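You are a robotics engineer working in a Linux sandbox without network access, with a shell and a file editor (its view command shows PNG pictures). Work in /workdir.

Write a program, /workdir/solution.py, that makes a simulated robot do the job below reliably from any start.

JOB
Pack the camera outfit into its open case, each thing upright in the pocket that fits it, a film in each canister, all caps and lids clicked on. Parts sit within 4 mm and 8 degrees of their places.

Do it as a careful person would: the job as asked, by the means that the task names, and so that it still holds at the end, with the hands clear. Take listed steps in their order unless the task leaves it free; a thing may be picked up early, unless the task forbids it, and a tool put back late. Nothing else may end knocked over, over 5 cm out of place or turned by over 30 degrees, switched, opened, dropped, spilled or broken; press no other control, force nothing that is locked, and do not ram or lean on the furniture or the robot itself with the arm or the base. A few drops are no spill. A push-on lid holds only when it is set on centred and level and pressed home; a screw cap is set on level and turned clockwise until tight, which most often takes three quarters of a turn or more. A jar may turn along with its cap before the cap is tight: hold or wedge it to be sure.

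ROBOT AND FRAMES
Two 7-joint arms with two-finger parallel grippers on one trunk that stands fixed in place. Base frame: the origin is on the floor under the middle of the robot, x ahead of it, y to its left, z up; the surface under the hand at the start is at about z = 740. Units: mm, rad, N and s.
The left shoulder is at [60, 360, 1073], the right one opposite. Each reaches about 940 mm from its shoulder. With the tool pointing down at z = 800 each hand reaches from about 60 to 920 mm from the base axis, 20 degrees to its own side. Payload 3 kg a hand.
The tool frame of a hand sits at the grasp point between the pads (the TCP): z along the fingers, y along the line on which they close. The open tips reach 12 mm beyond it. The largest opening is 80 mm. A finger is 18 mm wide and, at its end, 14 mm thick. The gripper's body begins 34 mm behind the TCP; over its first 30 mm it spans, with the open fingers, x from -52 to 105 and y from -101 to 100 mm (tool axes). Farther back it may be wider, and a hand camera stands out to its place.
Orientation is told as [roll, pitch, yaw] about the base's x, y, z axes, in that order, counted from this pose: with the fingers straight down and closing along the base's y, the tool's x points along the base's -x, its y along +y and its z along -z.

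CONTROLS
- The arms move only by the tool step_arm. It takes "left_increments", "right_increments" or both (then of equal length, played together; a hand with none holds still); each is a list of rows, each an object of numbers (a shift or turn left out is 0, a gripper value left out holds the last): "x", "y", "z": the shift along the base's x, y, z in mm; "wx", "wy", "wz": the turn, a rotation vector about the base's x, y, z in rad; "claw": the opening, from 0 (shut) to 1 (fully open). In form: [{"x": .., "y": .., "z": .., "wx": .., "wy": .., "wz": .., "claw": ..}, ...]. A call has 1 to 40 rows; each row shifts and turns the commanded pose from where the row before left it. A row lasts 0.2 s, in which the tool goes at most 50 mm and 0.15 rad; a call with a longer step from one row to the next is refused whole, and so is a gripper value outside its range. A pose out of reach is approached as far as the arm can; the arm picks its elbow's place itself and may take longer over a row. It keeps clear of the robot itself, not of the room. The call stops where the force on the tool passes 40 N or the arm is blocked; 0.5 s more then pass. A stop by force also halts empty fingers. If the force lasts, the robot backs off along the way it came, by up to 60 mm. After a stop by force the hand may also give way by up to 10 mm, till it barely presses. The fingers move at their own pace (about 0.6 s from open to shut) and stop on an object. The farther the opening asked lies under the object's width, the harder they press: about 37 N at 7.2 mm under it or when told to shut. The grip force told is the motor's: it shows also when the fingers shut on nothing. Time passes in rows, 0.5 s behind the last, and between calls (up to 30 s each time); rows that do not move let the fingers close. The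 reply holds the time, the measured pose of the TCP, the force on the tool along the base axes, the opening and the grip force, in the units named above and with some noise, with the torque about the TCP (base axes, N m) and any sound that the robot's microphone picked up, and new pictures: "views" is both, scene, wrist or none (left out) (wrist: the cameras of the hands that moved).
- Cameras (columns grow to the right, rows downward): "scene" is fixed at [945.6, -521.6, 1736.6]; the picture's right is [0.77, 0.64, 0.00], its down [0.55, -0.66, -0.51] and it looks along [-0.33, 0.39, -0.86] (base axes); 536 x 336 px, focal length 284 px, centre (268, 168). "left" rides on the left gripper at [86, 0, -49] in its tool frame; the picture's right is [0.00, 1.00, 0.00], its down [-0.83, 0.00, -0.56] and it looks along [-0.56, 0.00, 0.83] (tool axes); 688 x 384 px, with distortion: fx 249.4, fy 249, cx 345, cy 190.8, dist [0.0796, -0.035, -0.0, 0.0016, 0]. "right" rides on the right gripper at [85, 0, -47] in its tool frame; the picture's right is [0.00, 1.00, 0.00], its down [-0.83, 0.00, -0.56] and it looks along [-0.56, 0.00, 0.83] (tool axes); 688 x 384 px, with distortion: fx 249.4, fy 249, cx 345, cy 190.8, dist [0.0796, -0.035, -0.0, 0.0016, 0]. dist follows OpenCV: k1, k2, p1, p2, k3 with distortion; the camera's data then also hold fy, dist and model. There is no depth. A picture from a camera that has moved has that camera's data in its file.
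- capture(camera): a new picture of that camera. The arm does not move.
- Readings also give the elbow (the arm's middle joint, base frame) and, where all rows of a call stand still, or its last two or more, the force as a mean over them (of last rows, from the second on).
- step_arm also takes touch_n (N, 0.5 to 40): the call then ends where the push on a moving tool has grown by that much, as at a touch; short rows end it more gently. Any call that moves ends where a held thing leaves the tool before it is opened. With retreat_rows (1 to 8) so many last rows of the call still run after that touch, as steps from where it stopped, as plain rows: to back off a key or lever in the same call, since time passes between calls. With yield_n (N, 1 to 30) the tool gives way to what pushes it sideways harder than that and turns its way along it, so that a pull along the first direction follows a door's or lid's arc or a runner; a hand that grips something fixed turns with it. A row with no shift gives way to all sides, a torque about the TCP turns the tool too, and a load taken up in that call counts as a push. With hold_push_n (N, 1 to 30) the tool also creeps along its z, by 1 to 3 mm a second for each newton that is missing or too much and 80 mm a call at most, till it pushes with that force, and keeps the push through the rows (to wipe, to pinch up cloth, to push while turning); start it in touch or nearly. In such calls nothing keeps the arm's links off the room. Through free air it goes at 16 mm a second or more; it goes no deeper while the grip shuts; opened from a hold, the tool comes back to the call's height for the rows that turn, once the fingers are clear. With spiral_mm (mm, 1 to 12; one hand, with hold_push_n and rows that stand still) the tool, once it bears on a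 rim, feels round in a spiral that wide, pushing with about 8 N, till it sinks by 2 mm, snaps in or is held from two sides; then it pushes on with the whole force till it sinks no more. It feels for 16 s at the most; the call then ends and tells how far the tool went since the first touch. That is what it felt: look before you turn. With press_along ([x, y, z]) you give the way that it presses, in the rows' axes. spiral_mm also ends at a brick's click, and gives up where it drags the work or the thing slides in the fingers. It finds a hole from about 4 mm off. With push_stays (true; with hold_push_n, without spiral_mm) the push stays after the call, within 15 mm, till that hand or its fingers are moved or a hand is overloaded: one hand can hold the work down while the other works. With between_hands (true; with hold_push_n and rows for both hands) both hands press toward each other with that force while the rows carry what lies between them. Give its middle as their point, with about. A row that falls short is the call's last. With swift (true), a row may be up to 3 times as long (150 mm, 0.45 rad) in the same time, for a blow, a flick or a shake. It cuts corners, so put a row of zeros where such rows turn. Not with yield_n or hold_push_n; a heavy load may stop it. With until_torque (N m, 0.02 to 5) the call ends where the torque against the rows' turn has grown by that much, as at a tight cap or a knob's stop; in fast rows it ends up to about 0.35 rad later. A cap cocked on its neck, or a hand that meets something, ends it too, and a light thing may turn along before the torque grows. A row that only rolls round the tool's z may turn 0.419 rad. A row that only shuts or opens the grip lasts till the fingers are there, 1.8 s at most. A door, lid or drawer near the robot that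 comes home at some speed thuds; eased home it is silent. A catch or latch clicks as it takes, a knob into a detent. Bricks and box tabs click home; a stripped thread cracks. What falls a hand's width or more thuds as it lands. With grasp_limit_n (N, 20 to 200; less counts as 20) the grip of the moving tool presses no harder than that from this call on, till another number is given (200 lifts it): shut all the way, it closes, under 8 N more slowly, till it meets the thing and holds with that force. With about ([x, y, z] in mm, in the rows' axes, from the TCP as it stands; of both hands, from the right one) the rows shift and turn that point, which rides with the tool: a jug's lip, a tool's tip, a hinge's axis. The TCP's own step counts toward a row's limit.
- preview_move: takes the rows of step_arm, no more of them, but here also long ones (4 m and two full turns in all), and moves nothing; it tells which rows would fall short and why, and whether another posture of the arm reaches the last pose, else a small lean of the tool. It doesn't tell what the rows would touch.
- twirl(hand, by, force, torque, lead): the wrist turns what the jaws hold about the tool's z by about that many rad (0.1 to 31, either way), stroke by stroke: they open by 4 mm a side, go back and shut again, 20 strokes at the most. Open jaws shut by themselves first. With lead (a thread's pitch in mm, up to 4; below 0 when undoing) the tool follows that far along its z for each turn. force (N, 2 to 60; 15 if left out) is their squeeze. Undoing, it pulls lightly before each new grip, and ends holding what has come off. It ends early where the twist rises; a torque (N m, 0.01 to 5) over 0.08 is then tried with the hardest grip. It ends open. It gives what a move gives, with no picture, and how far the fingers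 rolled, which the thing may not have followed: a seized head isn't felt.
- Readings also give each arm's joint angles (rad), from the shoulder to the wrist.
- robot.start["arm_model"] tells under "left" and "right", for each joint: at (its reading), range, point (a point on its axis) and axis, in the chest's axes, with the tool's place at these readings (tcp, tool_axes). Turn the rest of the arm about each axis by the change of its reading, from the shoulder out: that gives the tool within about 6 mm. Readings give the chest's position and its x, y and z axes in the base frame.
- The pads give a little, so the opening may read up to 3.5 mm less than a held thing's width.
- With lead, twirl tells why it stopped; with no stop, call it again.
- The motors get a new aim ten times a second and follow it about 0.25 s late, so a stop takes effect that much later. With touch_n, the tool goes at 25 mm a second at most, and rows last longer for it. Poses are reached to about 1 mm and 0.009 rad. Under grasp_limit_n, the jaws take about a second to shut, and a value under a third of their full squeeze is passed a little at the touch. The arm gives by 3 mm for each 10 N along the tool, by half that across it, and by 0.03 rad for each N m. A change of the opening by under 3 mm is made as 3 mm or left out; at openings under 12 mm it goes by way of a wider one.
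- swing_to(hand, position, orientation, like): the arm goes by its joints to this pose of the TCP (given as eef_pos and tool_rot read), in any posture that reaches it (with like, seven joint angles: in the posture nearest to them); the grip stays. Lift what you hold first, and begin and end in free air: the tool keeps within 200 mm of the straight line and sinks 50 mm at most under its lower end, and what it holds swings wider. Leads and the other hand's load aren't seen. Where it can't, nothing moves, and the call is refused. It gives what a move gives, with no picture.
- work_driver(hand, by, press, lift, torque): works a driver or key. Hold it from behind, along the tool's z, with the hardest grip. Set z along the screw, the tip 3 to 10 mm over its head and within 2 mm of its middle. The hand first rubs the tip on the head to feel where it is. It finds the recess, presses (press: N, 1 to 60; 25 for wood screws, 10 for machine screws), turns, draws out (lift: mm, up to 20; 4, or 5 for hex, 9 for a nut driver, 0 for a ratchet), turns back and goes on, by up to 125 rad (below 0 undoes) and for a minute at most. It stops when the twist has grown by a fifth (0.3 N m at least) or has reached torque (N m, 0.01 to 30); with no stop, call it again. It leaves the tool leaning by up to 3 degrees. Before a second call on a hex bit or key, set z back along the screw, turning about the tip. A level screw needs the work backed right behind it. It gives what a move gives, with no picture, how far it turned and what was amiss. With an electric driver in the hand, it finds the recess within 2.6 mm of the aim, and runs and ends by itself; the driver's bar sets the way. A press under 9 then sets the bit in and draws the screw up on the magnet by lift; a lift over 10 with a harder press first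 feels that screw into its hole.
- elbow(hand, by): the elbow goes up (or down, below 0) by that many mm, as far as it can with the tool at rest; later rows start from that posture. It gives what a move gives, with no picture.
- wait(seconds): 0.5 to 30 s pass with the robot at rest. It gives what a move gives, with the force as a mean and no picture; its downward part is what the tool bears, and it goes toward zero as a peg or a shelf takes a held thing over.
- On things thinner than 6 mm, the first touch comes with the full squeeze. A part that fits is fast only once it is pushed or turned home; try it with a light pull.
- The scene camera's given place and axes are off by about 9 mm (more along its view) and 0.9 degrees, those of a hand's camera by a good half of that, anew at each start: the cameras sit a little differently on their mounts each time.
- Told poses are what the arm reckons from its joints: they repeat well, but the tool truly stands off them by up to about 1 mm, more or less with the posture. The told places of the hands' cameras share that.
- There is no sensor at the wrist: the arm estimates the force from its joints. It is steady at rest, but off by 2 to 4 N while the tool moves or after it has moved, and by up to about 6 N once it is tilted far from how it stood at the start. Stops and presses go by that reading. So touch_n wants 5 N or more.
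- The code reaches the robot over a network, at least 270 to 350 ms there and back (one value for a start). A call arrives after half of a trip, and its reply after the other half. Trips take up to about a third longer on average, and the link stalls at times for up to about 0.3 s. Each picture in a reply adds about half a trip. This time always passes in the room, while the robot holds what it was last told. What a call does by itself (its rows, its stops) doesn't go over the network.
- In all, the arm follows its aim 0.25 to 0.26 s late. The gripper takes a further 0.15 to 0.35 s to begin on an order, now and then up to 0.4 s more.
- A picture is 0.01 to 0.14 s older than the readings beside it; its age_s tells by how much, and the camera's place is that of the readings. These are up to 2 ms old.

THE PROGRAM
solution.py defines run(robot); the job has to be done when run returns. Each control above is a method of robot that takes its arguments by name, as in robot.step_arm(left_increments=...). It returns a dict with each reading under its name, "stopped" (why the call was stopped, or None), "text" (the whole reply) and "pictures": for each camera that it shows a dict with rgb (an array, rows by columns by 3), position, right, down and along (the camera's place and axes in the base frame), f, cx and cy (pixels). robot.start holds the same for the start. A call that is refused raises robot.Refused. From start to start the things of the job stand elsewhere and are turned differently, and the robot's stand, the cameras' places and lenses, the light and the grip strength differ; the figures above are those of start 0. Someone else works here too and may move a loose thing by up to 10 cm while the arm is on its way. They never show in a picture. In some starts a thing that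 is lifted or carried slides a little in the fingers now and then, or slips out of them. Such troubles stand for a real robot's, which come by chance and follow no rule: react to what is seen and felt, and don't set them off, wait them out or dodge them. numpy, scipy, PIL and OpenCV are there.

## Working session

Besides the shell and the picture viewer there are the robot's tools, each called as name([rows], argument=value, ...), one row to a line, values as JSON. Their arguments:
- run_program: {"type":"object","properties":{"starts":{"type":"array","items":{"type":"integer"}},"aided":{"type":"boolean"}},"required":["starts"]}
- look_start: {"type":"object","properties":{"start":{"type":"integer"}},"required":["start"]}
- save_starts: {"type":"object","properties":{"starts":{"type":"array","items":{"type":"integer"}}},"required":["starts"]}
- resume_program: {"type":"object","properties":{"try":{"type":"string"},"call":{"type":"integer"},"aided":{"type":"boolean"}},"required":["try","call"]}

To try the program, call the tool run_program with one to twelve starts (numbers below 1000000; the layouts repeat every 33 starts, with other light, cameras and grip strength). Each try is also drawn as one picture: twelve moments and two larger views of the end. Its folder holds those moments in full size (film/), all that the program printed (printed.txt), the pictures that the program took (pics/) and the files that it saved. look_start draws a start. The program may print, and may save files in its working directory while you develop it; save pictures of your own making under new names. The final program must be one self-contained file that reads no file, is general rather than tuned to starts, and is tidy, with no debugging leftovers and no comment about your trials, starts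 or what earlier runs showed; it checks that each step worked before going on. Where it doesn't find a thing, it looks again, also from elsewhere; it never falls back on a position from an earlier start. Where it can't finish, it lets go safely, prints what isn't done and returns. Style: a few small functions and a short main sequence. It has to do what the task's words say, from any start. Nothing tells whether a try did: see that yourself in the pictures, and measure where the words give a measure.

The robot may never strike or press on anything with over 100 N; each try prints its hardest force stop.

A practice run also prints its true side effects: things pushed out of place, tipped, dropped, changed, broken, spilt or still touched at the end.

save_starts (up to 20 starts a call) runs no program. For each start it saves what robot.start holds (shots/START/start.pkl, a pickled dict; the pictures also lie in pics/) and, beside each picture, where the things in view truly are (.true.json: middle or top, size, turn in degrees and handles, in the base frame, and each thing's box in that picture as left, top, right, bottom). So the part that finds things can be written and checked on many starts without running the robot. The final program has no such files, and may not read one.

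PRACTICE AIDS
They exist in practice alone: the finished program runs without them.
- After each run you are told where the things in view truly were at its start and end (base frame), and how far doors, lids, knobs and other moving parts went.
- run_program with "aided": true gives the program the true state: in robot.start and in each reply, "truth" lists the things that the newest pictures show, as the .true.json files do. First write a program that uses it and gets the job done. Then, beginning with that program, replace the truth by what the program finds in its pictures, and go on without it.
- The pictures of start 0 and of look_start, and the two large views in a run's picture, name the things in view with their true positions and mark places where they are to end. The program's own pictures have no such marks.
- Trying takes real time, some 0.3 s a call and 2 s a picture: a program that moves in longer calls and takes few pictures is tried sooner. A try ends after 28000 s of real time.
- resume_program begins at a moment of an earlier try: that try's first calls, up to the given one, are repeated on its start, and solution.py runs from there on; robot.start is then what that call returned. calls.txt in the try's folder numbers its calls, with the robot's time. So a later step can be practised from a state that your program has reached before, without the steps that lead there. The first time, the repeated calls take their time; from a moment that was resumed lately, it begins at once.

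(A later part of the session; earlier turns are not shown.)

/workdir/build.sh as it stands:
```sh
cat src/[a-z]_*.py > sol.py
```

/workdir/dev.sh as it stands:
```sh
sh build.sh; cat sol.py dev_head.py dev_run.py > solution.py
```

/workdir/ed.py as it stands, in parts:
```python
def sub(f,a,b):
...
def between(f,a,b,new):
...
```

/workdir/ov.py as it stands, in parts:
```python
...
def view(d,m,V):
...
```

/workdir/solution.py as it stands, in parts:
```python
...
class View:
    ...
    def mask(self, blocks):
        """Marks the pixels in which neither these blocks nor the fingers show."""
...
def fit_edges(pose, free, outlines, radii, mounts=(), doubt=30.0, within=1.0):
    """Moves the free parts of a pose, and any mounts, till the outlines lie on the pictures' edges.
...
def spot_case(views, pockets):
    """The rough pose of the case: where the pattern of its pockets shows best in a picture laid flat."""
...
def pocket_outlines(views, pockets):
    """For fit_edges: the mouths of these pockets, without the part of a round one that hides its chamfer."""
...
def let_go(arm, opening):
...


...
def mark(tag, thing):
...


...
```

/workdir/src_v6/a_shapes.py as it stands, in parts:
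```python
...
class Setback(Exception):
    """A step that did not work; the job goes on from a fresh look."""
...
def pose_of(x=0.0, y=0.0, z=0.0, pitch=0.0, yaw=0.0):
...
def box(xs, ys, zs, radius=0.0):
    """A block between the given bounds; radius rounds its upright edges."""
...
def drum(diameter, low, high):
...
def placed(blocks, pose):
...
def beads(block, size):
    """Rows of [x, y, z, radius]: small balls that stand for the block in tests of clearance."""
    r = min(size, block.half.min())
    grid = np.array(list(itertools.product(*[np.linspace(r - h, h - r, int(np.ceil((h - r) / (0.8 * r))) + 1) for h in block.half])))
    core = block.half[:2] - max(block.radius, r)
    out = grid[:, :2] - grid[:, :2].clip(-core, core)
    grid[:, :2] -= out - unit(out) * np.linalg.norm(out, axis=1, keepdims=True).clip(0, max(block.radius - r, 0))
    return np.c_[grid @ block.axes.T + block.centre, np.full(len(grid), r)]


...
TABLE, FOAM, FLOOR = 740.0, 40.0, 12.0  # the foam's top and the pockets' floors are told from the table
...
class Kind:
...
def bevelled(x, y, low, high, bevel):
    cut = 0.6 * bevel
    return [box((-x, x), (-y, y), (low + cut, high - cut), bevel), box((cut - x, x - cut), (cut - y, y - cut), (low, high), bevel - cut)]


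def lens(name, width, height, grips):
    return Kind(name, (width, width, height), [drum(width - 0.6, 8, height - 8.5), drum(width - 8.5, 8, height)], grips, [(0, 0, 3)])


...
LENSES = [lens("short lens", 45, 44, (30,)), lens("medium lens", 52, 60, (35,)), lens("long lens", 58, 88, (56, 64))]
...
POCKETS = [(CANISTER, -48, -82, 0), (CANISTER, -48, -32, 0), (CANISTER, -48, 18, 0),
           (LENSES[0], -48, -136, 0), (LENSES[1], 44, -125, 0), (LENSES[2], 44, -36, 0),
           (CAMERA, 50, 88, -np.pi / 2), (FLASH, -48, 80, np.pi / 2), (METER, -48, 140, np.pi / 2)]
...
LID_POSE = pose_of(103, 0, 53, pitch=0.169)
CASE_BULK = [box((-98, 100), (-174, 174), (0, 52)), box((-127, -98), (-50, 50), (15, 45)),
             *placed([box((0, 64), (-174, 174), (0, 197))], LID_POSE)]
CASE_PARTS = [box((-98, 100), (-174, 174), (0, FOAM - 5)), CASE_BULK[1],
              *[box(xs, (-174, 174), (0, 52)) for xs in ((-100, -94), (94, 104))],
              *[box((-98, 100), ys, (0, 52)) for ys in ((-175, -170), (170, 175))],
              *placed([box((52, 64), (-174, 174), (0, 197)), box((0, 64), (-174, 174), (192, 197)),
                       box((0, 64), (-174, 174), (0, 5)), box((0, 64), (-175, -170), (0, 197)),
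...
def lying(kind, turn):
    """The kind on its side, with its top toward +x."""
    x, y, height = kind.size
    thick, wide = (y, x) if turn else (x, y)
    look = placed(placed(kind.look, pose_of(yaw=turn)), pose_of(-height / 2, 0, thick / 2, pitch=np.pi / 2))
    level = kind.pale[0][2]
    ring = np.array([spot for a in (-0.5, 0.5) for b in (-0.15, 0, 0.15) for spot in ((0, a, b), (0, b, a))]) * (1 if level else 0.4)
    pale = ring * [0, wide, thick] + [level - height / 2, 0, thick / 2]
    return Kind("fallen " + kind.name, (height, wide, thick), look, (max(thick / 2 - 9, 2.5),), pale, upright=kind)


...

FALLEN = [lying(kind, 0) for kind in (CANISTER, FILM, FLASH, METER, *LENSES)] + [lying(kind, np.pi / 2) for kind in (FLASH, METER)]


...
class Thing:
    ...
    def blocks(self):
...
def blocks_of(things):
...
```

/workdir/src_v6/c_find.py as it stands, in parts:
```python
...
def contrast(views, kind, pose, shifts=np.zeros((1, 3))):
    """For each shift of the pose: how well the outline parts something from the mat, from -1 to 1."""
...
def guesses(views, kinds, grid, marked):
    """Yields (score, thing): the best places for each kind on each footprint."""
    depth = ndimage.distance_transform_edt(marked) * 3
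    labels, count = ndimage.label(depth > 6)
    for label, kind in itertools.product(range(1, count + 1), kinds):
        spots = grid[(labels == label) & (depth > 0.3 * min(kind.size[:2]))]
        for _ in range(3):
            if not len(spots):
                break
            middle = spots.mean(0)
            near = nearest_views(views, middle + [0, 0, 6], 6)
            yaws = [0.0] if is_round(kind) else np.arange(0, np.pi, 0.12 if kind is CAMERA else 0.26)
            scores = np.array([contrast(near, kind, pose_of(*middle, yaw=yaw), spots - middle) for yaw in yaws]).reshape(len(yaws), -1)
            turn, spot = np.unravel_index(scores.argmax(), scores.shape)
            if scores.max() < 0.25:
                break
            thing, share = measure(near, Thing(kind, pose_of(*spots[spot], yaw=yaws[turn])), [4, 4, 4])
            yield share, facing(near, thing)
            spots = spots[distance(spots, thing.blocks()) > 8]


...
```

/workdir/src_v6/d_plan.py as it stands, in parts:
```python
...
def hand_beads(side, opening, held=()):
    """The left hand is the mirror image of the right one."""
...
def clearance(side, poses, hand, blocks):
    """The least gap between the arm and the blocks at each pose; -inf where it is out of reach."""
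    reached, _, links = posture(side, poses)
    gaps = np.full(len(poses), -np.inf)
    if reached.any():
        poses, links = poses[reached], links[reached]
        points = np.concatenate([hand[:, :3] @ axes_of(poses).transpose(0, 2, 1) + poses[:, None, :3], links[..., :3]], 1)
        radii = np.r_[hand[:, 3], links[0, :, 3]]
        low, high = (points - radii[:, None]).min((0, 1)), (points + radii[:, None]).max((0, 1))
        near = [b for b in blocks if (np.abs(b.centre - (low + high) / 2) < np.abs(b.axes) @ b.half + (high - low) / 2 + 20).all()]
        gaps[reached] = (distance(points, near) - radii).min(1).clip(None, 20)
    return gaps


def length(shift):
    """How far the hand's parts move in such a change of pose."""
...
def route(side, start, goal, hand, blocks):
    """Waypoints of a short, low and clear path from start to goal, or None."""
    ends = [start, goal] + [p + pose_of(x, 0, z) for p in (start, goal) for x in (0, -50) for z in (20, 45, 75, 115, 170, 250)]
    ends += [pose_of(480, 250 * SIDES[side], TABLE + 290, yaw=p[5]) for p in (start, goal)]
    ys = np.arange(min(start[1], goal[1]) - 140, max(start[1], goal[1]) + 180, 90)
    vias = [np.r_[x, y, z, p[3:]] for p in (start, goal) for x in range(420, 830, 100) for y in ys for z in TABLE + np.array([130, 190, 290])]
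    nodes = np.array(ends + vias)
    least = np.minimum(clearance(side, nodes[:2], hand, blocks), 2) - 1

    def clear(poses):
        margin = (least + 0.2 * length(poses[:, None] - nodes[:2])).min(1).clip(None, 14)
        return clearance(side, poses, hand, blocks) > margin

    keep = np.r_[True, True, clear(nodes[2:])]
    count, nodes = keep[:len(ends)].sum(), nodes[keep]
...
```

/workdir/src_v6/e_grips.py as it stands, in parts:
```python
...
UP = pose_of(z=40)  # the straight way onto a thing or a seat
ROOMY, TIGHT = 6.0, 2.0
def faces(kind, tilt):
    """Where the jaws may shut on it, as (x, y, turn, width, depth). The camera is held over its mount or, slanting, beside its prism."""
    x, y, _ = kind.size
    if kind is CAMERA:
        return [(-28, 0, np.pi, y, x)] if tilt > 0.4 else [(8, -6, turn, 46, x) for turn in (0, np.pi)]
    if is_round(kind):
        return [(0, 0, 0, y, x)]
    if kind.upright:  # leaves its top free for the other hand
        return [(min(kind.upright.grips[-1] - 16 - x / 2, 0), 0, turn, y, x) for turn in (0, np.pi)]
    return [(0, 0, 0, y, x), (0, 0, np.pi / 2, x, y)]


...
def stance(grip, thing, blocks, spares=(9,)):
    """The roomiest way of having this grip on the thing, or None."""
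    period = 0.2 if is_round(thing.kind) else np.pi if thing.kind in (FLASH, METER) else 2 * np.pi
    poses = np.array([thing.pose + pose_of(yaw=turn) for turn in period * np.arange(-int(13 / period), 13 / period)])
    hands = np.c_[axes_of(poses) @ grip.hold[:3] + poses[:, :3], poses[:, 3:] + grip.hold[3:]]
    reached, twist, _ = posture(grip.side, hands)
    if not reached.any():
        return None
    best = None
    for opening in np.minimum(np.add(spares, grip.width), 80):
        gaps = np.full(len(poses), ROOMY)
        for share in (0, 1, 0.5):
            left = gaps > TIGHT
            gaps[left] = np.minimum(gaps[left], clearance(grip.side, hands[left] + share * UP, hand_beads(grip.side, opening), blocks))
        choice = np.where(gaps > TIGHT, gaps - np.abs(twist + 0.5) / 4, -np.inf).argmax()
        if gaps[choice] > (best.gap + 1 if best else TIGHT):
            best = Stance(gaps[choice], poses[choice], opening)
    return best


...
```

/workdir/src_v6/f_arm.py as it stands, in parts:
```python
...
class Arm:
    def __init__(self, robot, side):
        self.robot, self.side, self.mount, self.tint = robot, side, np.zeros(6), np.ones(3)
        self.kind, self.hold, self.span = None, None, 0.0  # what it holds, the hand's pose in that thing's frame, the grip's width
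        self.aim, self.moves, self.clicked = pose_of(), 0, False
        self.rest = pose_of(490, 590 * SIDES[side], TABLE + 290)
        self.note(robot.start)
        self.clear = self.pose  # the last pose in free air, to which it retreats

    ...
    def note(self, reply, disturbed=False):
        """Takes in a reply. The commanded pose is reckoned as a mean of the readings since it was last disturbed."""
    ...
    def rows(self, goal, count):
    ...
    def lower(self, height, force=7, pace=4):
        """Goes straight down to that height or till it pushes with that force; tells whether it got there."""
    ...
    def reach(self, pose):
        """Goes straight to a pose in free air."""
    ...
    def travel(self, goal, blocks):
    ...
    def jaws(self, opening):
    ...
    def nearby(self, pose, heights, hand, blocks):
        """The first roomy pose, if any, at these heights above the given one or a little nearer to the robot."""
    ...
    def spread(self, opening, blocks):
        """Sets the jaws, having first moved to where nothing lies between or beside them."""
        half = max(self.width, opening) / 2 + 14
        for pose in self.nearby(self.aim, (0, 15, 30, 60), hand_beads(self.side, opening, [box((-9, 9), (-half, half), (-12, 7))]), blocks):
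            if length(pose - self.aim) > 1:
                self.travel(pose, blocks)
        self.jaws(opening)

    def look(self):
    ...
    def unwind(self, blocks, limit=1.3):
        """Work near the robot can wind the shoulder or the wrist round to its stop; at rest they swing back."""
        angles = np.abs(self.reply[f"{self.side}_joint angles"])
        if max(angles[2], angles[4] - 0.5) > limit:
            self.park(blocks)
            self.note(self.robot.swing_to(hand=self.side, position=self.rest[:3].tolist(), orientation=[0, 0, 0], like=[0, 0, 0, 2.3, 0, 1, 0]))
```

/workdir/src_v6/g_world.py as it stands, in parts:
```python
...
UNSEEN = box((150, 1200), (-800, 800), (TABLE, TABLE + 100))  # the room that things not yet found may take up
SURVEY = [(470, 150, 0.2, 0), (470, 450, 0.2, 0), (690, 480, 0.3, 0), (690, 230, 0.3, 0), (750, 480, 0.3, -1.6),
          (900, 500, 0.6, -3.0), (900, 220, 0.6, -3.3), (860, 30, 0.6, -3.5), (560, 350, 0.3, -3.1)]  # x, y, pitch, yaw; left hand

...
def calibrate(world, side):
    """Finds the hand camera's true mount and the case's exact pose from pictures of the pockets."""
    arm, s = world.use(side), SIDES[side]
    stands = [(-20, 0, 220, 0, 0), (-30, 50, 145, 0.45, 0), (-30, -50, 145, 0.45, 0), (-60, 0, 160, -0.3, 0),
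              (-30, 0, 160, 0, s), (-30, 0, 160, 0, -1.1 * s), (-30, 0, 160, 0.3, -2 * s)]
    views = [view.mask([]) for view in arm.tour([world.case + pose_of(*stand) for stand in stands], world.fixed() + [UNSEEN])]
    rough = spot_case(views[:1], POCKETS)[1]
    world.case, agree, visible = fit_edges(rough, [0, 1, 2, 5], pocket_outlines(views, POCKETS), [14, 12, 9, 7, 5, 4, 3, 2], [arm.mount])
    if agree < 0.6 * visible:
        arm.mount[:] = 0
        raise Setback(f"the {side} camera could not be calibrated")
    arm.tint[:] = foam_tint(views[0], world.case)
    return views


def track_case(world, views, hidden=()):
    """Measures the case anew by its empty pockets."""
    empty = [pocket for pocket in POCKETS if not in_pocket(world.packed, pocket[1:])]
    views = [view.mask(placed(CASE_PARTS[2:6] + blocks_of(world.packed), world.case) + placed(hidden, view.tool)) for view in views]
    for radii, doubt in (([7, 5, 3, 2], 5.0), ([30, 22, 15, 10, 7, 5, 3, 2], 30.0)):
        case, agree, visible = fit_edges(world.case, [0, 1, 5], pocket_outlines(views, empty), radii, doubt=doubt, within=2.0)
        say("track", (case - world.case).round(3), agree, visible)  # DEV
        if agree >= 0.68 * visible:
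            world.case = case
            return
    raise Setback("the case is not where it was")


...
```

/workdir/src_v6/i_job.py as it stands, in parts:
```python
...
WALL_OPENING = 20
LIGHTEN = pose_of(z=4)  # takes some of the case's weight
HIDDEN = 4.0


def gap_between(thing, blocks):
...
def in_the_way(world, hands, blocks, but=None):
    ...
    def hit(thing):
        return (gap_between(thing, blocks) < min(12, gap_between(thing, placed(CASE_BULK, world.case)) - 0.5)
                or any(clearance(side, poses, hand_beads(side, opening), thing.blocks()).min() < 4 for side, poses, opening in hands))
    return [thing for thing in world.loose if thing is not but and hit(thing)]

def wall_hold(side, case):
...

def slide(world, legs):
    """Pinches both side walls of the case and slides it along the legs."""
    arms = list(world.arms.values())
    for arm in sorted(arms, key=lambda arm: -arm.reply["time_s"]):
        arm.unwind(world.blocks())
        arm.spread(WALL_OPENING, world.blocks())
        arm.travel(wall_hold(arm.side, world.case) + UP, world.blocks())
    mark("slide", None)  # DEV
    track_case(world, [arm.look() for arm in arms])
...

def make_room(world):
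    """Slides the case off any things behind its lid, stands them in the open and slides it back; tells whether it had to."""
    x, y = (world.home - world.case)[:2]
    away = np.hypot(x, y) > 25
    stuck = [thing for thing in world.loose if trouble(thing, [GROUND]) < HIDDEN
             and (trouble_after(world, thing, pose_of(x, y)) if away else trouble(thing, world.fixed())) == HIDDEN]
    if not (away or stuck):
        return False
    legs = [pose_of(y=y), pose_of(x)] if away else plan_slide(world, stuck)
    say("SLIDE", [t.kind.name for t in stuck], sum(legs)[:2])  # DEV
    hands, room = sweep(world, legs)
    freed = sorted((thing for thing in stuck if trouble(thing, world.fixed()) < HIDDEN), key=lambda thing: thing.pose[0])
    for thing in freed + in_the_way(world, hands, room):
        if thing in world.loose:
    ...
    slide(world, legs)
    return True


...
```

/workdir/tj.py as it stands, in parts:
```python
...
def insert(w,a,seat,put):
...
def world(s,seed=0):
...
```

```bash
cd /workdir && cat > final.sh <<'EOF'
sh build.sh; grep -v '# DEV$' sol.py > solution.py
EOF
sh final.sh; python3 - <<'EOF'
import ast,re,builtins,collections,symtable
s=open('solution.py').read();t=ast.parse(s)
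words=collections.Counter(re.findall(r'[A-Za-z_]\w*',re.sub(r'""".*?"""|#.*?\n','',s,flags=re.S)))
defs=[n.name for n in ast.walk(t) if isinstance(n,(ast.FunctionDef,ast.ClassDef))]+[n.id for n in ast.walk(t) if isinstance(n,ast.Name) and isinstance(n.ctx,ast.Store)]+[n.attr for n in ast.walk(t) if isinstance(n,ast.Attribute) and isinstance(n.ctx,ast.Store)]
print('once',[d for d in set(defs) if words[d]<2])
import solution
def walk(tab):
    for x in tab.get_symbols():
        if x.is_global() and x.is_referenced() and not hasattr(solution,x.get_name()) and not hasattr(builtins,x.get_name()): print('undefined',tab.get_name(),x.get_name())
    for c in tab.get_children(): walk(c)
walk(symtable.symtable(s,'s','exec'))
for f in ast.walk(t):
    if isinstance(f,ast.FunctionDef):
        used={n.id for n in ast.walk(f) if isinstance(n,ast.Name) and isinstance(n.ctx,ast.Load)}
        un=[a.arg for a in f.args.args if a.arg not in used]+[n.id for n in ast.walk(f) if isinstance(n,ast.Name) and isinstance(n.ctx,ast.Store) and n.id not in used and n.id!='_']
        if un: print('unused',f.name,un)
        if f.end_lineno-f.lineno>24: print('long',f.name,f.end_lineno-f.lineno+1)
L=s.split('\n');print(len(L),'lines; over 130:',sum(len(l)>130 for l in L),'max',max(map(len,L)),'functions',sum(isinstance(n,ast.FunctionDef) for n in ast.walk(t)))
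print(re.findall(r'.*(?:open\(|DEV|truth|pickle|say\(|mark\().*',s))
for i,l in enumerate(L):
    if len(l)>130: print(i+1,len(l),l.strip()[:70])
EOF
```

```text
once ['run']
undefined top y
undefined top xs
undefined top ys
undefined top kind
undefined top block
undefined top size
long fit_edges 26
long route 34
long slide 28
1381 lines; over 130: 19 max 144 functions 147
[]
101 133 grid = np.array(list(itertools.product(*[np.linspace(r - h, h - r, int
126 137 return [box((-x, x), (-y, y), (low + cut, high - cut), bevel), box((cu
130 133 return Kind(name, (width, width, height), [drum(width - 0.6, 8, height
181 133 ring = np.array([spot for a in (-0.5, 0.5) for b in (-0.15, 0, 0.15) f
190 131 FALLEN = [lying(kind, 0) for kind in (CANISTER, FILM, FLASH, METER, *L
531 135 scores = np.array([contrast(near, kind, pose_of(*middle, yaw=yaw), spo
597 131 near = [b for b in blocks if (np.abs(b.centre - (low + high) / 2) < np
612 142 vias = [np.r_[x, y, z, p[3:]] for p in (start, goal) for x in range(42
653 137 """Where the jaws may shut on it, as (x, y, turn, width, depth). The c
689 135 gaps[left] = np.minimum(gaps[left], clearance(grip.side, hands[left] +
720 131 self.kind, self.hold, self.span = None, None, 0.0  # what it holds, th
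836 140 for pose in self.nearby(self.aim, (0, 15, 30, 60), hand_beads(self.sid
862 144 self.note(self.robot.swing_to(hand=self.side, position=self.rest[:3].t
870 131 (900, 500, 0.6, -3.0), (900, 220, 0.6, -3.3), (860, 30, 0.6, -3.5), (5
917 137 world.case, agree, visible = fit_edges(rough, [0, 1, 2, 5], pocket_out
928 132 views = [view.mask(placed(CASE_PARTS[2:6] + blocks_of(world.packed), w
1153 134 or any(clearance(side, poses, hand_beads(side, opening), thing.blocks(
1212 135 reply = world.robot.step_arm(**{f"{arm.side}_increments": arm.rows(arm
1316 137 ways = [(thing, grip, take, put) for thing in things for grip, put in 
```

```bash
cd /workdir && cp solution.py /tmp/before.py && python3 - <<'EOF'
from ed import *
sub('a_shapes.py','''    grid = np.array(list(itertools.product(*[np.linspace(r - h, h - r, int(np.ceil((h - r) / (0.8 * r))) + 1) for h in block.half])))
''','''    rows = [np.linspace(r - h, h - r, int(np.ceil((h - r) / (0.8 * r))) + 1) for h in block.half]
    grid = np.array(list(itertools.product(*rows)))
''')
sub('a_shapes.py','bevel), box((cut - x','bevel),\n            box((cut - x')
sub('a_shapes.py','''    return Kind(name, (width, width, height), [drum(width - 0.6, 8, height - 8.5), drum(width - 8.5, 8, height)], grips, [(0, 0, 3)])
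''','''    look = [drum(width - 0.6, 8, height - 8.5), drum(width - 8.5, 8, height)]
    return Kind(name, (width, width, height), look, grips, [(0, 0, 3)])
''')
sub('a_shapes.py','''((0, a, b), (0, b, a))]) * (1 if level else 0.4)
    pale = ring * [0, wide, thick]''','''((0, a, b), (0, b, a))])
    pale = ring * (1 if level else 0.4) * [0, wide, thick]''')
sub('a_shapes.py','*LENSES)] + [lying(kind, np.pi / 2)','*LENSES)]\nFALLEN += [lying(kind, np.pi / 2)')
sub('c_find.py','''            scores = np.array([contrast(near, kind, pose_of(*middle, yaw=yaw), spots - middle) for yaw in yaws]).reshape(len(yaws), -1)
''','''            scores = np.vstack([contrast(near, kind, pose_of(*middle, yaw=yaw), spots - middle) for yaw in yaws])
''')
sub('d_plan.py','''        near = [b for b in blocks if (np.abs(b.centre - (low + high) / 2) < np.abs(b.axes) @ b.half + (high - low) / 2 + 20).all()]
''','''        middle, half = (low + high) / 2, (high - low) / 2
        near = [b for b in blocks if (np.abs(b.centre - middle) < np.abs(b.axes) @ b.half + half + 20).all()]
''')
sub('d_plan.py','''    vias = [np.r_[x, y, z, p[3:]] for p in (start, goal) for x in range(420, 830, 100) for y in ys for z in TABLE + np.array([130, 190, 290])]
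''','''    vias = [np.r_[x, y, TABLE + z, p[3:]]
            for p, x, y, z in itertools.product((start, goal), range(420, 830, 100), ys, (130, 190, 290))]
''')
sub('e_grips.py','''depth). The camera is held over its mount or, slanting, beside its prism."""''','''depth).

    The camera is held over its mount or, slanting, beside its prism.
    """''')
sub('e_grips.py','''        gaps = np.full(len(poses), ROOMY)
''','''        gaps, hand = np.full(len(poses), ROOMY), hand_beads(grip.side, opening)
''')
sub('e_grips.py','share * UP, hand_beads(grip.side, opening), blocks))','share * UP, hand, blocks))')
sub('f_arm.py','''        self.kind, self.hold, self.span = None, None, 0.0  # what it holds, the hand's pose in that thing's frame, the grip's width
''','''        self.kind, self.span = None, 0.0  # what it holds, and at which opening
        self.hold = None  # the hand's pose in the frame of the held thing
''')
sub('f_arm.py','''        for pose in self.nearby(self.aim, (0, 15, 30, 60), hand_beads(self.side, opening, [box((-9, 9), (-half, half), (-12, 7))]), blocks):
''','''        hand = hand_beads(self.side, opening, [box((-9, 9), (-half, half), (-12, 7))])
        for pose in self.nearby(self.aim, (0, 15, 30, 60), hand, blocks):
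''')
sub('f_arm.py','orientation=[0, 0, 0], like=','orientation=[0, 0, 0],\n                                          like=')
sub('g_world.py','''SURVEY = [(470''','''# From where the left hand looks over the table: x, y, pitch and yaw.
SURVEY = [(470''')
sub('g_world.py','  # x, y, pitch, yaw; left hand','')
sub('g_world.py','''    rough = spot_case(views[:1], POCKETS)[1]
    world.case, agree, visible = fit_edges(rough, [0, 1, 2, 5], pocket_outlines(views, POCKETS), [14''','''    rough, outlines = spot_case(views[:1], POCKETS)[1], pocket_outlines(views, POCKETS)
    world.case, agree, visible = fit_edges(rough, [0, 1, 2, 5], outlines, [14''')
sub('g_world.py','''    views = [view.mask(placed(CASE_PARTS[2:6] + blocks_of(world.packed), world.case) + placed(hidden, view.tool)) for view in views]
''','''    screens = placed(CASE_WALLS + blocks_of(world.packed), world.case)
    views = [view.mask(screens + placed(hidden, view.tool)) for view in views]
''')
sub('a_shapes.py','''CASE_PARTS = [box((-98, 100), (-174, 174), (0, FOAM - 5)), CASE_BULK[1],
              *[box(xs, (-174, 174), (0, 52)) for xs in ((-100, -94), (94, 104))],
              *[box((-98, 100), ys, (0, 52)) for ys in ((-175, -170), (170, 175))],
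''','''CASE_WALLS = [*[box(xs, (-174, 174), (0, 52)) for xs in ((-100, -94), (94, 104))],
              *[box((-98, 100), ys, (0, 52)) for ys in ((-175, -170), (170, 175))]]
CASE_PARTS = [box((-98, 100), (-174, 174), (0, FOAM - 5)), HANDLE, *CASE_WALLS,
''')
sub('a_shapes.py','''CASE_BULK = [box((-98, 100), (-174, 174), (0, 52)), box((-127, -98), (-50, 50), (15, 45)),
             *placed(''','''HANDLE = box((-127, -98), (-50, 50), (15, 45))
CASE_BULK = [box((-98, 100), (-174, 174), (0, 52)), HANDLE, *placed(''')
sub('i_job.py','''        return (gap_between(thing, blocks) < min(12, gap_between(thing, placed(CASE_BULK, world.case)) - 0.5)
                or any(clearance(side, poses, hand_beads(side, opening), thing.blocks()).min() < 4 for side, poses, opening in hands))
''','''        if gap_between(thing, blocks) < min(12, gap_between(thing, placed(CASE_BULK, world.case)) - 0.5):
            return True
        return any(clearance(side, poses, hand_beads(side, opening), thing.blocks()).min() < 4 for side, poses, opening in hands)
''')
between('i_job.py','def slide(world','def make_room','''def drag(world, shift):
    """Moves both hands, and the case between them, by a short shift."""
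    arms, count = list(world.arms.values()), int(length(shift) / 4) + 1
    reply = world.robot.step_arm(**{f"{arm.side}_increments": arm.rows(arm.aim + shift, count) for arm in arms})
    moved = pose_of(*np.subtract(reply["left_eef_pos"], world.arms["left"].pose[:3])[:2])
    world.case = world.case + moved
    for arm in arms:
        arm.note(reply)
        arm.clear = arm.clear + moved
    if reply["stopped"]:
        raise Setback("the case did not slide")


def slide(world, legs):
    """Pinches both side walls of the case and slides it along the legs."""
    arms = list(world.arms.values())
    for arm in sorted(arms, key=lambda arm: -arm.reply["time_s"]):
        arm.unwind(world.blocks())
        arm.spread(WALL_OPENING, world.blocks())
        arm.travel(wall_hold(arm.side, world.case) + UP, world.blocks())
    mark("slide", None)  # DEV
    track_case(world, [arm.look() for arm in arms])
    for arm in arms:
        arm.reach(wall_hold(arm.side, world.case) + UP)
        if not arm.lower(arm.clear[2] - UP[2]):
            raise Setback("the fingers met something beside the case's wall")
        arm.jaws(0)
    for leg in [LIGHTEN, *(leg for leg in legs if length(leg) > 6), -LIGHTEN]:
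        count = int(length(leg) / 156) + 1
        for _ in range(count):
            drag(world, leg / count)
    for arm in arms:
        let_go(arm, WALL_OPENING)
    track_case(world, [arm.look() for arm in arms])


''')
sub('i_job.py','HIDDEN = 4.0\n','HIDDEN = 4.0  # the trouble of a thing that no hand can get at\n')
EOF
sh final.sh; python3 - <<'EOF'
import solution as a,sys;sys.path.insert(0,'/tmp');import before as b,numpy as np
for n in('CASE_BULK','CASE_PARTS'): print(n,all(np.allclose(x,y) for p,q in zip(getattr(a,n),getattr(b,n),strict=True) for x,y in zip(p,q)))
print(np.allclose(a.HAND,b.HAND),all(np.allclose(x.pale,y.pale) for x,y in zip(a.FALLEN,b.FALLEN,strict=True)),max(map(len,open('solution.py'))))
EOF
timeout 300 python3 treg2.py 028_start188 | cut -c1-200; timeout 250 python3 tj.py q 3 | cut -c1-300 | tail -3
```

```text
CASE_BULK True
CASE_PARTS True
True True 138
028_188 least 0.54 margin (0.14, 0.53, 'camera', []) missing [] []
3 38s aside 7 ["['light meter', 'long lens'] [-100. -140.]", "['light meter', 'long lens', 'canister'] [100. 140.]"] ['camera [726. 353.] left [55.    0.    0.    3.14] 4.0 6.0'] 0 left 0 
```

```bash
cd /workdir && cp -r src src_v7 && md5sum solution.py && grep -c DEV solution.py; tail -25 solution.py
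```

```text
3d1776067a87210a9e72f34a3e1d9dcf  solution.py
0
    free_hands(world)
    for arm in world.arms.values():
        arm.park(world.blocks())
    return True


def persist(step, world, rounds, patience):
    """Repeats the step till it is done, or has failed that often with nothing packed in between."""
    setbacks = Counter()
    for _ in range(rounds):
        try:
            if step(world):
                return
        except (Setback, world.robot.Refused) as setback:
            print("setback:", setback)
            setbacks[len(world.todo)] += 1
            if setbacks[len(world.todo)] >= patience:
                return


def run(robot):
    world = World(robot)
    persist(work, world, 80, 8)
    persist(withdraw, world, 4, 4)
    print("not packed: " + ", ".join(seat.kind.name for seat in world.todo) if world.todo else "all packed")
```

run_program(starts=[196,197,198,199,200,201,202,203,204,205], aided=false)

```text
start 196: the program ran to its end; ended at 1205 s after 622 calls; force stops 0; side effects: none; picture: runs/029_start196/film.png
truly, at the start (base frame, mm): film camera middle [631.0, 362.0, 783.0], turned 161.0 degrees; light meter middle [839.0, 319.0, 776.0], turned 52.0 degrees; flash unit middle [889.0, 506.0, 781.0], turned 140.0 degrees; short lens middle [529.0, 555.0, 762.0], turned 174.0 degrees; medium lens middle [343.0, 234.0, 770.0], turned 148.0 degrees; long lens middle [478.0, 421.0, 784.0], turned 100.0 degrees; film canister middle [765.0, -147.0, 766.0], turned -67.0 degrees; film roll middle [428.0, -52.0, 763.0], turned -179.0 degrees; film canister middle [666.0, -441.0, 766.0], turned -157.0 degrees; film roll middle [891.0, -43.0, 763.0], turned -107.0 degrees; film canister middle [857.0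, -155.0, 766.0], turned 30.0 degrees; film roll middle [446.0, -180.0, 763.0], turned -132.0 degrees; small lens cap middle [532.0, -172.0, 746.0], turned -32.0 degrees; medium lens cap middle [559.0, -423.0, 746.0], turned -112.0 degrees; large lens cap middle [657.0, -316.0, 746.0], turned -110.0 degrees; canister lid middle [833.0, -263.0, 745.0], turned -39.0 degrees
truly, at the end (base frame, mm): film camera middle [699.0, 173.0, 795.0], turned -90.0 degrees; light meter middle [606.0, 225.0, 788.0], turned -90.0 degrees; flash unit middle [606.0, 165.0, 793.0], turned -90.0 degrees; short lens middle [606.0, -51.0, 774.0], turned 116.0 degrees; medium lens middle [699.0, -41.0, 782.0], turned 11.0 degrees; long lens middle [700.0, 48.0, 796.0], turned 78.0 degrees; film canister middle [608.0, 54.0, 778.0], turned -34.0 degrees; film canister middle [606.0, 3.0, 778.0], turned -123.0 degrees; small lens cap middle [606.0, -51.0, 794.0], turned -20.0 degrees; medium lens cap middle [699.0, -41.0, 810.0], turned -100.0 degrees; large lens cap middle [700.0, 48.0, 838.0], turned -98.0 degrees; canister lid middle [608.0, 54.0, 804.0], turned -6.0 degrees; canister lid middle [606.0, 3.0, 804.0], turned -67.0 degrees; canister lid middle [606.0, 104.0, 804.0], turned 153.0 degrees
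setback: the film is not where it was
all packed

start 197: the program ran to its end; ended at 565 s after 336 calls; force stops 0; side effects: none; picture: runs/029_start197/film.png
truly, at the start (base frame, mm): film camera middle [671.0, 252.0, 783.0], turned -89.0 degrees; light meter middle [463.0, 231.0, 776.0], turned -12.0 degrees; flash unit middle [520.0, 390.0, 781.0], turned 99.0 degrees; short lens middle [780.0, 237.0, 762.0], turned 144.0 degrees; medium lens middle [669.0, 407.0, 770.0], turned -44.0 degrees; long lens middle [931.0, 255.0, 784.0], turned -111.0 degrees; film canister middle [836.0, -245.0, 766.0], turned -106.0 degrees; film roll middle [644.0, -402.0, 763.0], turned -50.0 degrees; film canister middle [468.0, -314.0, 766.0], turned -141.0 degrees; film roll middle [812.0, -348.0, 763.0], turned 163.0 degrees; film canister middle [870.0, -447.0, 766.0], turned -131.0 degrees; film roll middle [744.0, -379.0, 763.0], turned -30.0 degrees; small lens cap middle [680.0, -478.0, 746.0], turned -87.0 degrees; medium lens cap middle [530.0, -240.0, 746.0], turned 176.0 degrees; large lens cap middle [637.0, -320.0, 746.0], turned 41.0 degrees; canister lid middle [729.0, -246.0, 745.0], turned -91.0 degrees
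truly, at the end (base frame, mm): film camera middle [659.0, 270.0, 783.0], turned -20.0 degrees; light meter middle [463.0, 231.0, 776.0], turned -12.0 degrees; flash unit middle [520.0, 390.0, 781.0], turned 99.0 degrees; short lens middle [780.0, 237.0, 762.0], turned 144.0 degrees; medium lens middle [669.0, 407.0, 770.0], turned -44.0 degrees; long lens middle [931.0, 255.0, 784.0], turned -111.0 degrees; film canister middle [836.0, -245.0, 766.0], turned -106.0 degrees; film roll middle [644.0, -402.0, 763.0], turned -50.0 degrees; film canister middle [468.0, -314.0, 766.0], turned -141.0 degrees; film roll middle [812.0, -348.0, 763.0], turned 163.0 degrees; film canister middle [870.0, -447.0, 766.0], turned -131.0 degrees; film roll middle [744.0, -379.0, 763.0], turned -30.0 degrees; small lens cap middle [680.0, -478.0, 746.0], turned -87.0 degrees; medium lens cap middle [530.0, -240.0, 746.0], turned 176.0 degrees; large lens cap middle [637.0, -320.0, 746.0], turned 41.0 degrees; canister lid middle [729.0, -246.0, 745.0], turned -91.0 degrees
setback: found no way to move the long lens
setback: found no way to move the long lens
setback: found no way to move the long lens
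setback: found no way to move the long lens
setback: found no way to move the long lens
setback: found no way to move the long lens
setback: found no way to move the long lens
setback: found no way to move the long lens
not packed: canister, film, canister lid, canister, film, canister lid, canister, film, canister lid, short lens, small lens cap, medium lens, medium lens cap, long lens, large lens cap, camera, flash unit, light meter

start 198: the program ran to its end; ended at 1041 s after 564 calls; force stops 0; side effects: none; picture: runs/029_start198/film.png
truly, at the start (base frame, mm): film camera middle [574.0, 295.0, 783.0], turned 81.0 degrees; light meter middle [832.0, 178.0, 776.0], turned 89.0 degrees; flash unit middle [707.0, 277.0, 781.0], turned 169.0 degrees; short lens middle [428.0, 434.0, 762.0], turned 89.0 degrees; medium lens middle [679.0, 447.0, 770.0], turned -86.0 degrees; long lens middle [352.0, 264.0, 784.0], turned -75.0 degrees; film canister middle [949.0, -346.0, 766.0], turned 102.0 degrees; film roll middle [733.0, -278.0, 763.0], turned -74.0 degrees; film canister middle [843.0, -228.0, 766.0], turned 138.0 degrees; film roll middle [656.0, -502.0, 763.0], turned -86.0 degrees; film canister middle [679.0, -417.0, 766.0], turned -1.0 degrees; film roll middle [583.0, -321.0, 763.0], turned 85.0 degrees; small lens cap middle [760.0, -509.0, 746.0], turned 171.0 degrees; medium lens cap middle [592.0, -256.0, 746.0], turned -144.0 degrees; large lens cap middle [455.0, -496.0, 746.0], turned -157.0 degrees; canister lid middle [448.0, -359.0, 745.0], turned 87.0 degrees
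truly, at the end (base frame, mm): film camera middle [699.0, 73.0, 795.0], turned -90.0 degrees; light meter middle [608.0, 124.0, 788.0], turned 90.0 degrees; flash unit middle [608.0, 65.0, 793.0], turned -90.0 degrees; short lens middle [606.0, -152.0, 774.0], turned 55.0 degrees; medium lens middle [697.0, -140.0, 782.0], turned -132.0 degrees; long lens middle [698.0, -52.0, 796.0], turned -122.0 degrees; film canister middle [608.0, 3.0, 778.0], turned 72.0 degrees; film canister middle [608.0, -47.0, 778.0], turned -176.0 degrees; film canister middle [606.0, -98.0, 778.0], turned 34.0 degrees; small lens cap middle [606.0, -152.0, 794.0], turned -142.0 degrees; medium lens cap middle [697.0, -140.0, 810.0], turned -167.0 degrees; large lens cap middle [698.0, -52.0, 838.0], turned -123.0 degrees; canister lid middle [608.0, -47.0, 804.0], turned 109.0 degrees; canister lid middle [606.0, -98.0, 804.0], turned -47.0 degrees; canister lid middle [608.0, 3.0, 804.0], turned 43.0 degrees
all packed

start 199: the program ran to its end; ended at 896 s after 474 calls; force stops 0; side effects: none; picture: runs/029_start199/film.png
truly, at the start (base frame, mm): film camera middle [635.0, 498.0, 783.0], turned 129.0 degrees; light meter middle [756.0, 599.0, 776.0], turned -151.0 degrees; flash unit middle [848.0, 404.0, 781.0], turned -25.0 degrees; short lens middle [704.0, 376.0, 762.0], turned -83.0 degrees; medium lens middle [438.0, 209.0, 770.0], turned -173.0 degrees; long lens middle [934.0, 460.0, 784.0], turned -140.0 degrees; film canister middle [530.0, -259.0, 766.0], turned 153.0 degrees; film roll middle [805.0, -262.0, 763.0], turned -141.0 degrees; film canister middle [694.0, -342.0, 766.0], turned -174.0 degrees; film roll middle [834.0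, -198.0, 763.0], turned -169.0 degrees; film canister middle [753.0, -391.0, 766.0], turned 146.0 degrees; film roll middle [541.0, -67.0, 763.0], turned -165.0 degrees; small lens cap middle [587.0, -174.0, 746.0], turned 68.0 degrees; medium lens cap middle [444.0, -349.0, 746.0], turned -78.0 degrees; large lens cap middle [443.0, -258.0, 746.0], turned -119.0 degrees; canister lid middle [895.0, -141.0, 745.0], turned -86.0 degrees
truly, at the end (base frame, mm): film camera middle [752.0, 223.0, 795.0], turned -90.0 degrees; light meter middle [658.0, 276.0, 788.0], turned 90.0 degrees; flash unit middle [660.0, 215.0, 793.0], turned 90.0 degrees; short lens middle [658.0, -1.0, 774.0], turned -118.0 degrees; medium lens middle [750.0, 9.0, 782.0], turned -174.0 degrees; long lens middle [750.0, 98.0, 796.0], turned -116.0 degrees; film canister middle [660.0, 53.0, 778.0], turned -166.0 degrees; small lens cap middle [658.0, -1.0, 794.0], turned 80.0 degrees; medium lens cap middle [750.0, 9.0, 810.0], turned -79.0 degrees; large lens cap middle [750.0, 98.0, 838.0], turned -73.0 degrees; canister lid middle [659.0, 153.0, 804.0], turned -177.0 degrees; canister lid middle [659.0, 102.0, 804.0], turned -124.0 degrees; canister lid middle [660.0, 53.0, 804.0], turned -153.0 degrees
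all packed

start 200: the program ran to its end; ended at 1055 s after 555 calls; force stops 0; side effects: none; picture: runs/029_start200/film.png
truly, at the start (base frame, mm): film camera middle [613.0, 488.0, 783.0], turned -164.0 degrees; light meter middle [863.0, 574.0, 776.0], turned 43.0 degrees; flash unit middle [910.0, 374.0, 781.0], turned -78.0 degrees; short lens middle [408.0, 178.0, 762.0], turned -115.0 degrees; medium lens middle [531.0, 395.0, 770.0], turned -158.0 degrees; long lens middle [721.0, 357.0, 784.0], turned -2.0 degrees; film canister middle [703.0, -232.0, 766.0], turned 18.0 degrees; film roll middle [903.0, -202.0, 763.0], turned -84.0 degrees; film canister middle [721.0, -322.0, 766.0], turned 32.0 degrees; film roll middle [828.0, -251.0, 763.0], turned 64.0 degrees; film canister middle [585.0, -146.0, 766.0], turned -157.0 degrees; film roll middle [619.0, -339.0, 763.0], turned 130.0 degrees; small lens cap middle [859.0, -328.0, 746.0], turned -60.0 degrees; medium lens cap middle [897.0, -102.0, 746.0], turned -111.0 degrees; large lens cap middle [595.0, -456.0, 746.0], turned -65.0 degrees; canister lid middle [436.0, -223.0, 745.0], turned -61.0 degrees
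truly, at the end (base frame, mm): film camera middle [702.0, 174.0, 795.0], turned -90.0 degrees; light meter middle [610.0, 228.0, 788.0], turned 89.0 degrees; flash unit middle [609.0, 167.0, 793.0], turned -91.0 degrees; short lens middle [607.0, -50.0, 774.0], turned -117.0 degrees; medium lens middle [699.0, -38.0, 782.0], turned 159.0 degrees; long lens middle [700.0, 50.0, 796.0], turned -14.0 degrees; film canister middle [609.0, 56.0, 778.0], turned 55.0 degrees; film canister middle [607.0, 4.0, 778.0], turned 53.0 degrees; small lens cap middle [607.0, -50.0, 794.0], turned -109.0 degrees; medium lens cap middle [699.0, -38.0, 810.0], turned 161.0 degrees; large lens cap middle [700.0, 50.0, 838.0], turned -42.0 degrees; canister lid middle [609.0, 56.0, 804.0], turned -36.0 degrees; canister lid middle [609.0, 106.0, 804.0], turned 22.0 degrees; canister lid middle [607.0, 4.0, 804.0], turned -41.0 degrees
all packed

start 201: the program ran to its end; ended at 1221 s after 612 calls; force stops 0; side effects: none; picture: runs/029_start201/film.png
truly, at the start (base frame, mm): film camera middle [731.0, 349.0, 783.0], turned 50.0 degrees; light meter middle [857.0, 97.0, 776.0], turned 120.0 degrees; flash unit middle [862.0, 356.0, 781.0], turned 103.0 degrees; short lens middle [436.0, -100.0, 762.0], turned -134.0 degrees; medium lens middle [617.0, 238.0, 770.0], turned -70.0 degrees; long lens middle [871.0, 215.0, 784.0], turned -119.0 degrees; film canister middle [460.0, -226.0, 766.0], turned 83.0 degrees; film roll middle [670.0, -370.0, 763.0], turned -11.0 degrees; film canister middle [829.0, -226.0, 766.0], turned -106.0 degrees; film roll middle [534.0, -273.0, 763.0], turned -150.0 degrees; film canister middle [855.0, -284.0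, 766.0], turned 110.0 degrees; film roll middle [789.0, -417.0, 763.0], turned -130.0 degrees; small lens cap middle [720.0, -432.0, 746.0], turned 154.0 degrees; medium lens cap middle [711.0, -284.0, 746.0], turned -136.0 degrees; large lens cap middle [386.0, -276.0, 746.0], turned -170.0 degrees; canister lid middle [535.0, -351.0, 745.0], turned -45.0 degrees
truly, at the end (base frame, mm): film camera middle [699.0, 72.0, 795.0], turned -90.0 degrees; light meter middle [608.0, 124.0, 788.0], turned 90.0 degrees; flash unit middle [607.0, 64.0, 793.0], turned 90.0 degrees; short lens middle [607.0, -152.0, 774.0], turned -134.0 degrees; medium lens middle [698.0, -141.0, 782.0], turned -103.0 degrees; long lens middle [699.0, -53.0, 796.0], turned -16.0 degrees; film canister middle [608.0, -49.0, 778.0], turned 98.0 degrees; film canister middle [608.0, -97.0, 778.0], turned -4.0 degrees; film canister middle [607.0, 2.0, 778.0], turned -74.0 degrees; small lens cap middle [607.0, -152.0, 794.0], turned -171.0 degrees; medium lens cap middle [698.0, -141.0, 810.0], turned -147.0 degrees; large lens cap middle [699.0, -53.0, 838.0], turned -171.0 degrees; canister lid middle [608.0, -49.0, 804.0], turned -18.0 degrees; canister lid middle [607.0, 2.0, 804.0], turned 9.0 degrees; canister lid middle [608.0, -97.0, 804.0], turned -44.0 degrees
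all packed

start 202: the program ran to its end; ended at 1216 s after 608 calls; force stops 1, the hardest at 40 N; side effects: none; picture: runs/029_start202/film.png
truly, at the start (base frame, mm): film camera middle [619.0, 430.0, 783.0], turned -70.0 degrees; light meter middle [832.0, 305.0, 776.0], turned -14.0 degrees; flash unit middle [429.0, 356.0, 781.0], turned -86.0 degrees; short lens middle [671.0, 568.0, 762.0], turned 130.0 degrees; medium lens middle [747.0, 462.0, 770.0], turned 142.0 degrees; long lens middle [749.0, 332.0, 784.0], turned -144.0 degrees; film canister middle [591.0, -184.0, 766.0], turned 50.0 degrees; film roll middle [370.0, -212.0, 763.0], turned -69.0 degrees; film canister middle [667.0, -453.0, 766.0], turned -132.0 degrees; film roll middle [709.0, -211.0, 763.0], turned 42.0 degrees; film canister middle [657.0, -154.0, 766.0], turned -87.0 degrees; film roll middle [389.0, -309.0, 763.0], turned -39.0 degrees; small lens cap middle [734.0, -411.0, 746.0], turned 89.0 degrees; medium lens cap middle [477.0, -281.0, 746.0], turned -31.0 degrees; canister lid middle [849.0, -241.0, 745.0], turned 69.0 degrees; canister lid middle [506.0, -204.0, 745.0], turned 27.0 degrees
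truly, at the end (base frame, mm): film camera middle [702.0, 173.0, 795.0], turned -90.0 degrees; light meter middle [608.0, 225.0, 788.0], turned -89.0 degrees; flash unit middle [609.0, 165.0, 793.0], turned -90.0 degrees; short lens middle [610.0, -51.0, 774.0], turned 85.0 degrees; medium lens middle [701.0, -40.0, 782.0], turned 121.0 degrees; long lens middle [701.0, 49.0, 796.0], turned -154.0 degrees; film canister middle [609.0, 2.0, 778.0], turned -98.0 degrees; small lens cap middle [610.0, -51.0, 794.0], turned 123.0 degrees; medium lens cap middle [701.0, -40.0, 810.0], turned -29.0 degrees; large lens cap middle [701.0, 49.0, 838.0], turned -35.0 degrees; canister lid middle [608.0, 103.0, 804.0], turned 34.0 degrees; canister lid middle [610.0, 53.0, 804.0], turned 51.0 degrees; canister lid middle [609.0, 2.0, 804.0], turned 143.0 degrees
setback: the canister lid is not where it was
setback: the canister lid did not go home
setback: the canister lid did not go home
setback: the large lens cap slid in the fingers
all packed

start 203: the program ran to its end; ended at 1200 s after 612 calls; force stops 0; side effects: none; picture: runs/029_start203/film.png
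truly, at the start (base frame, mm): film camera middle [717.0, 470.0, 783.0], turned 20.0 degrees; light meter middle [708.0, 355.0, 776.0], turned 86.0 degrees; flash unit middle [896.0, 210.0, 781.0], turned -60.0 degrees; short lens middle [479.0, 166.0, 762.0], turned 94.0 degrees; medium lens middle [477.0, 319.0, 770.0], turned -164.0 degrees; long lens middle [472.0, 424.0, 784.0], turned 80.0 degrees; film canister middle [852.0, -420.0, 766.0], turned 110.0 degrees; film canister middle [863.0, -162.0, 766.0], turned -48.0 degrees; film roll middle [604.0, -143.0, 763.0], turned 167.0 degrees; film canister middle [644.0, -264.0, 766.0], turned 111.0 degrees; film roll middle [721.0, -263.0, 763.0], turned 102.0 degrees; small lens cap middle [471.0, -51.0, 746.0], turned -114.0 degrees; medium lens cap middle [745.0, -185.0, 746.0], turned -78.0 degrees; large lens cap middle [524.0, -211.0, 746.0], turned 5.0 degrees; canister lid middle [452.0, -288.0, 745.0], turned -94.0 degrees; canister lid middle [685.0, -396.0, 745.0], turned -178.0 degrees
truly, at the end (base frame, mm): film camera middle [699.0, 174.0, 795.0], turned -90.0 degrees; light meter middle [606.0, 226.0, 788.0], turned 90.0 degrees; flash unit middle [606.0, 165.0, 793.0], turned -90.0 degrees; short lens middle [605.0, -51.0, 774.0], turned 93.0 degrees; medium lens middle [698.0, -40.0, 782.0], turned -176.0 degrees; long lens middle [698.0, 49.0, 796.0], turned 59.0 degrees; film canister middle [605.0, 4.0, 778.0], turned 166.0 degrees; film canister middle [605.0, 104.0, 778.0], turned -47.0 degrees; film canister middle [606.0, 53.0, 778.0], turned 157.0 degrees; small lens cap middle [605.0, -51.0, 794.0], turned -107.0 degrees; medium lens cap middle [698.0, -40.0, 810.0], turned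 -90.0 degrees; large lens cap middle [698.0, 49.0, 838.0], turned 8.0 degrees; canister lid middle [605.0, 104.0, 804.0], turned -59.0 degrees; canister lid middle [605.0, 4.0, 804.0], turned -139.0 degrees; canister lid middle [606.0, 53.0, 804.0], turned -117.0 degrees
all packed

start 204: the program ran to its end; ended at 1353 s after 684 calls; force stops 0; side effects: none; picture: runs/029_start204/film.png
truly, at the start (base frame, mm): film camera middle [441.0, 196.0, 783.0], turned -73.0 degrees; light meter middle [680.0, 454.0, 776.0], turned 103.0 degrees; flash unit middle [644.0, 390.0, 781.0], turned 60.0 degrees; short lens middle [436.0, 334.0, 762.0], turned 165.0 degrees; medium lens middle [596.0, 288.0, 770.0], turned -44.0 degrees; long lens middle [929.0, 367.0, 784.0], turned 3.0 degrees; film canister middle [773.0, -426.0, 766.0], turned -126.0 degrees; film roll middle [872.0, -192.0, 763.0], turned 179.0 degrees; film canister middle [732.0, -259.0, 766.0], turned -97.0 degrees; film roll middle [837.0, -135.0, 763.0], turned 125.0 degrees; film canister middle [844.0, -246.0, 766.0], turned 12.0 degrees; film roll middle [740.0, -192.0, 763.0], turned -154.0 degrees; small lens cap middle [537.0, -471.0, 746.0], turned 19.0 degrees; medium lens cap middle [397.0, 21.0, 746.0], turned 67.0 degrees; large lens cap middle [492.0, -295.0, 746.0], turned -89.0 degrees; canister lid middle [662.0, -259.0, 745.0], turned 149.0 degrees
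truly, at the end (base frame, mm): film camera middle [700.0, 122.0, 795.0], turned -90.0 degrees; light meter middle [608.0, 175.0, 788.0], turned 90.0 degrees; flash unit middle [608.0, 114.0, 793.0], turned 90.0 degrees; short lens middle [608.0, -102.0, 774.0], turned 165.0 degrees; medium lens middle [699.0, -92.0, 782.0], turned -35.0 degrees; long lens middle [700.0, -3.0, 796.0], turned 48.0 degrees; film canister middle [609.0, -48.0, 778.0], turned -89.0 degrees; film canister middle [609.0, 2.0, 778.0], turned -73.0 degrees; film canister middle [608.0, 52.0, 778.0], turned 148.0 degrees; small lens cap middle [608.0, -102.0, 794.0], turned 65.0 degrees; medium lens cap middle [699.0, -92.0, 810.0], turned 89.0 degrees; large lens cap middle [700.0, -3.0, 838.0], turned -79.0 degrees; canister lid middle [609.0, 2.0, 804.0], turned 167.0 degrees; canister lid middle [609.0, -48.0, 804.0], turned 92.0 degrees; canister lid middle [608.0, 52.0, 804.0], turned 54.0 degrees
setback: the film slipped
setback: the fallen film lay the other way round
setback: the fallen film lay the other way round
all packed

start 205: the program ran to its end; ended at 1653 s after 796 calls; force stops 0; side effects: none; picture: runs/029_start205/film.png
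truly, at the start (base frame, mm): film camera middle [670.0, 494.0, 783.0], turned 89.0 degrees; light meter middle [802.0, 334.0, 776.0], turned -169.0 degrees; flash unit middle [782.0, 540.0, 781.0], turned -158.0 degrees; short lens middle [719.0, 311.0, 762.0], turned -85.0 degrees; medium lens middle [441.0, 461.0, 770.0], turned 120.0 degrees; long lens middle [916.0, 211.0, 784.0], turned 26.0 degrees; film canister middle [431.0, 62.0, 766.0], turned -1.0 degrees; film roll middle [913.0, -306.0, 763.0], turned -71.0 degrees; film canister middle [595.0, -421.0, 766.0], turned -105.0 degrees; film roll middle [877.0, -48.0, 763.0], turned 93.0 degrees; film canister middle [540.0, -186.0, 766.0], turned -104.0 degrees; film roll middle [753.0, -320.0, 763.0], turned 90.0 degrees; small lens cap middle [503.0, -263.0, 746.0], turned -90.0 degrees; medium lens cap middle [532.0, -343.0, 746.0], turned -163.0 degrees; large lens cap middle [629.0, -332.0, 746.0], turned 119.0 degrees; canister lid middle [852.0, -318.0, 745.0], turned -104.0 degrees
truly, at the end (base frame, mm): film camera middle [700.0, 172.0, 795.0], turned -90.0 degrees; light meter middle [607.0, 225.0, 788.0], turned -90.0 degrees; flash unit middle [607.0, 164.0, 793.0], turned -90.0 degrees; short lens middle [606.0, -52.0, 774.0], turned -108.0 degrees; medium lens middle [699.0, -40.0, 782.0], turned 178.0 degrees; long lens middle [698.0, 47.0, 796.0], turned 136.0 degrees; film canister middle [607.0, 102.0, 778.0], turned 10.0 degrees; film canister middle [605.0, 53.0, 778.0], turned -63.0 degrees; film canister middle [607.0, 3.0, 778.0], turned -133.0 degrees; small lens cap middle [606.0, -52.0, 794.0], turned -79.0 degrees; medium lens cap middle [699.0, -40.0, 810.0], turned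 -162.0 degrees; large lens cap middle [698.0, 47.0, 838.0], turned 125.0 degrees; canister lid middle [607.0, 3.0, 804.0], turned -81.0 degrees; canister lid middle [607.0, 102.0, 804.0], turned -130.0 degrees; canister lid middle [605.0, 53.0, 804.0], turned 122.0 degrees
setback: the canister slipped
setback: the fallen canister lay the other way round
setback: the medium lens slipped
all packed
```

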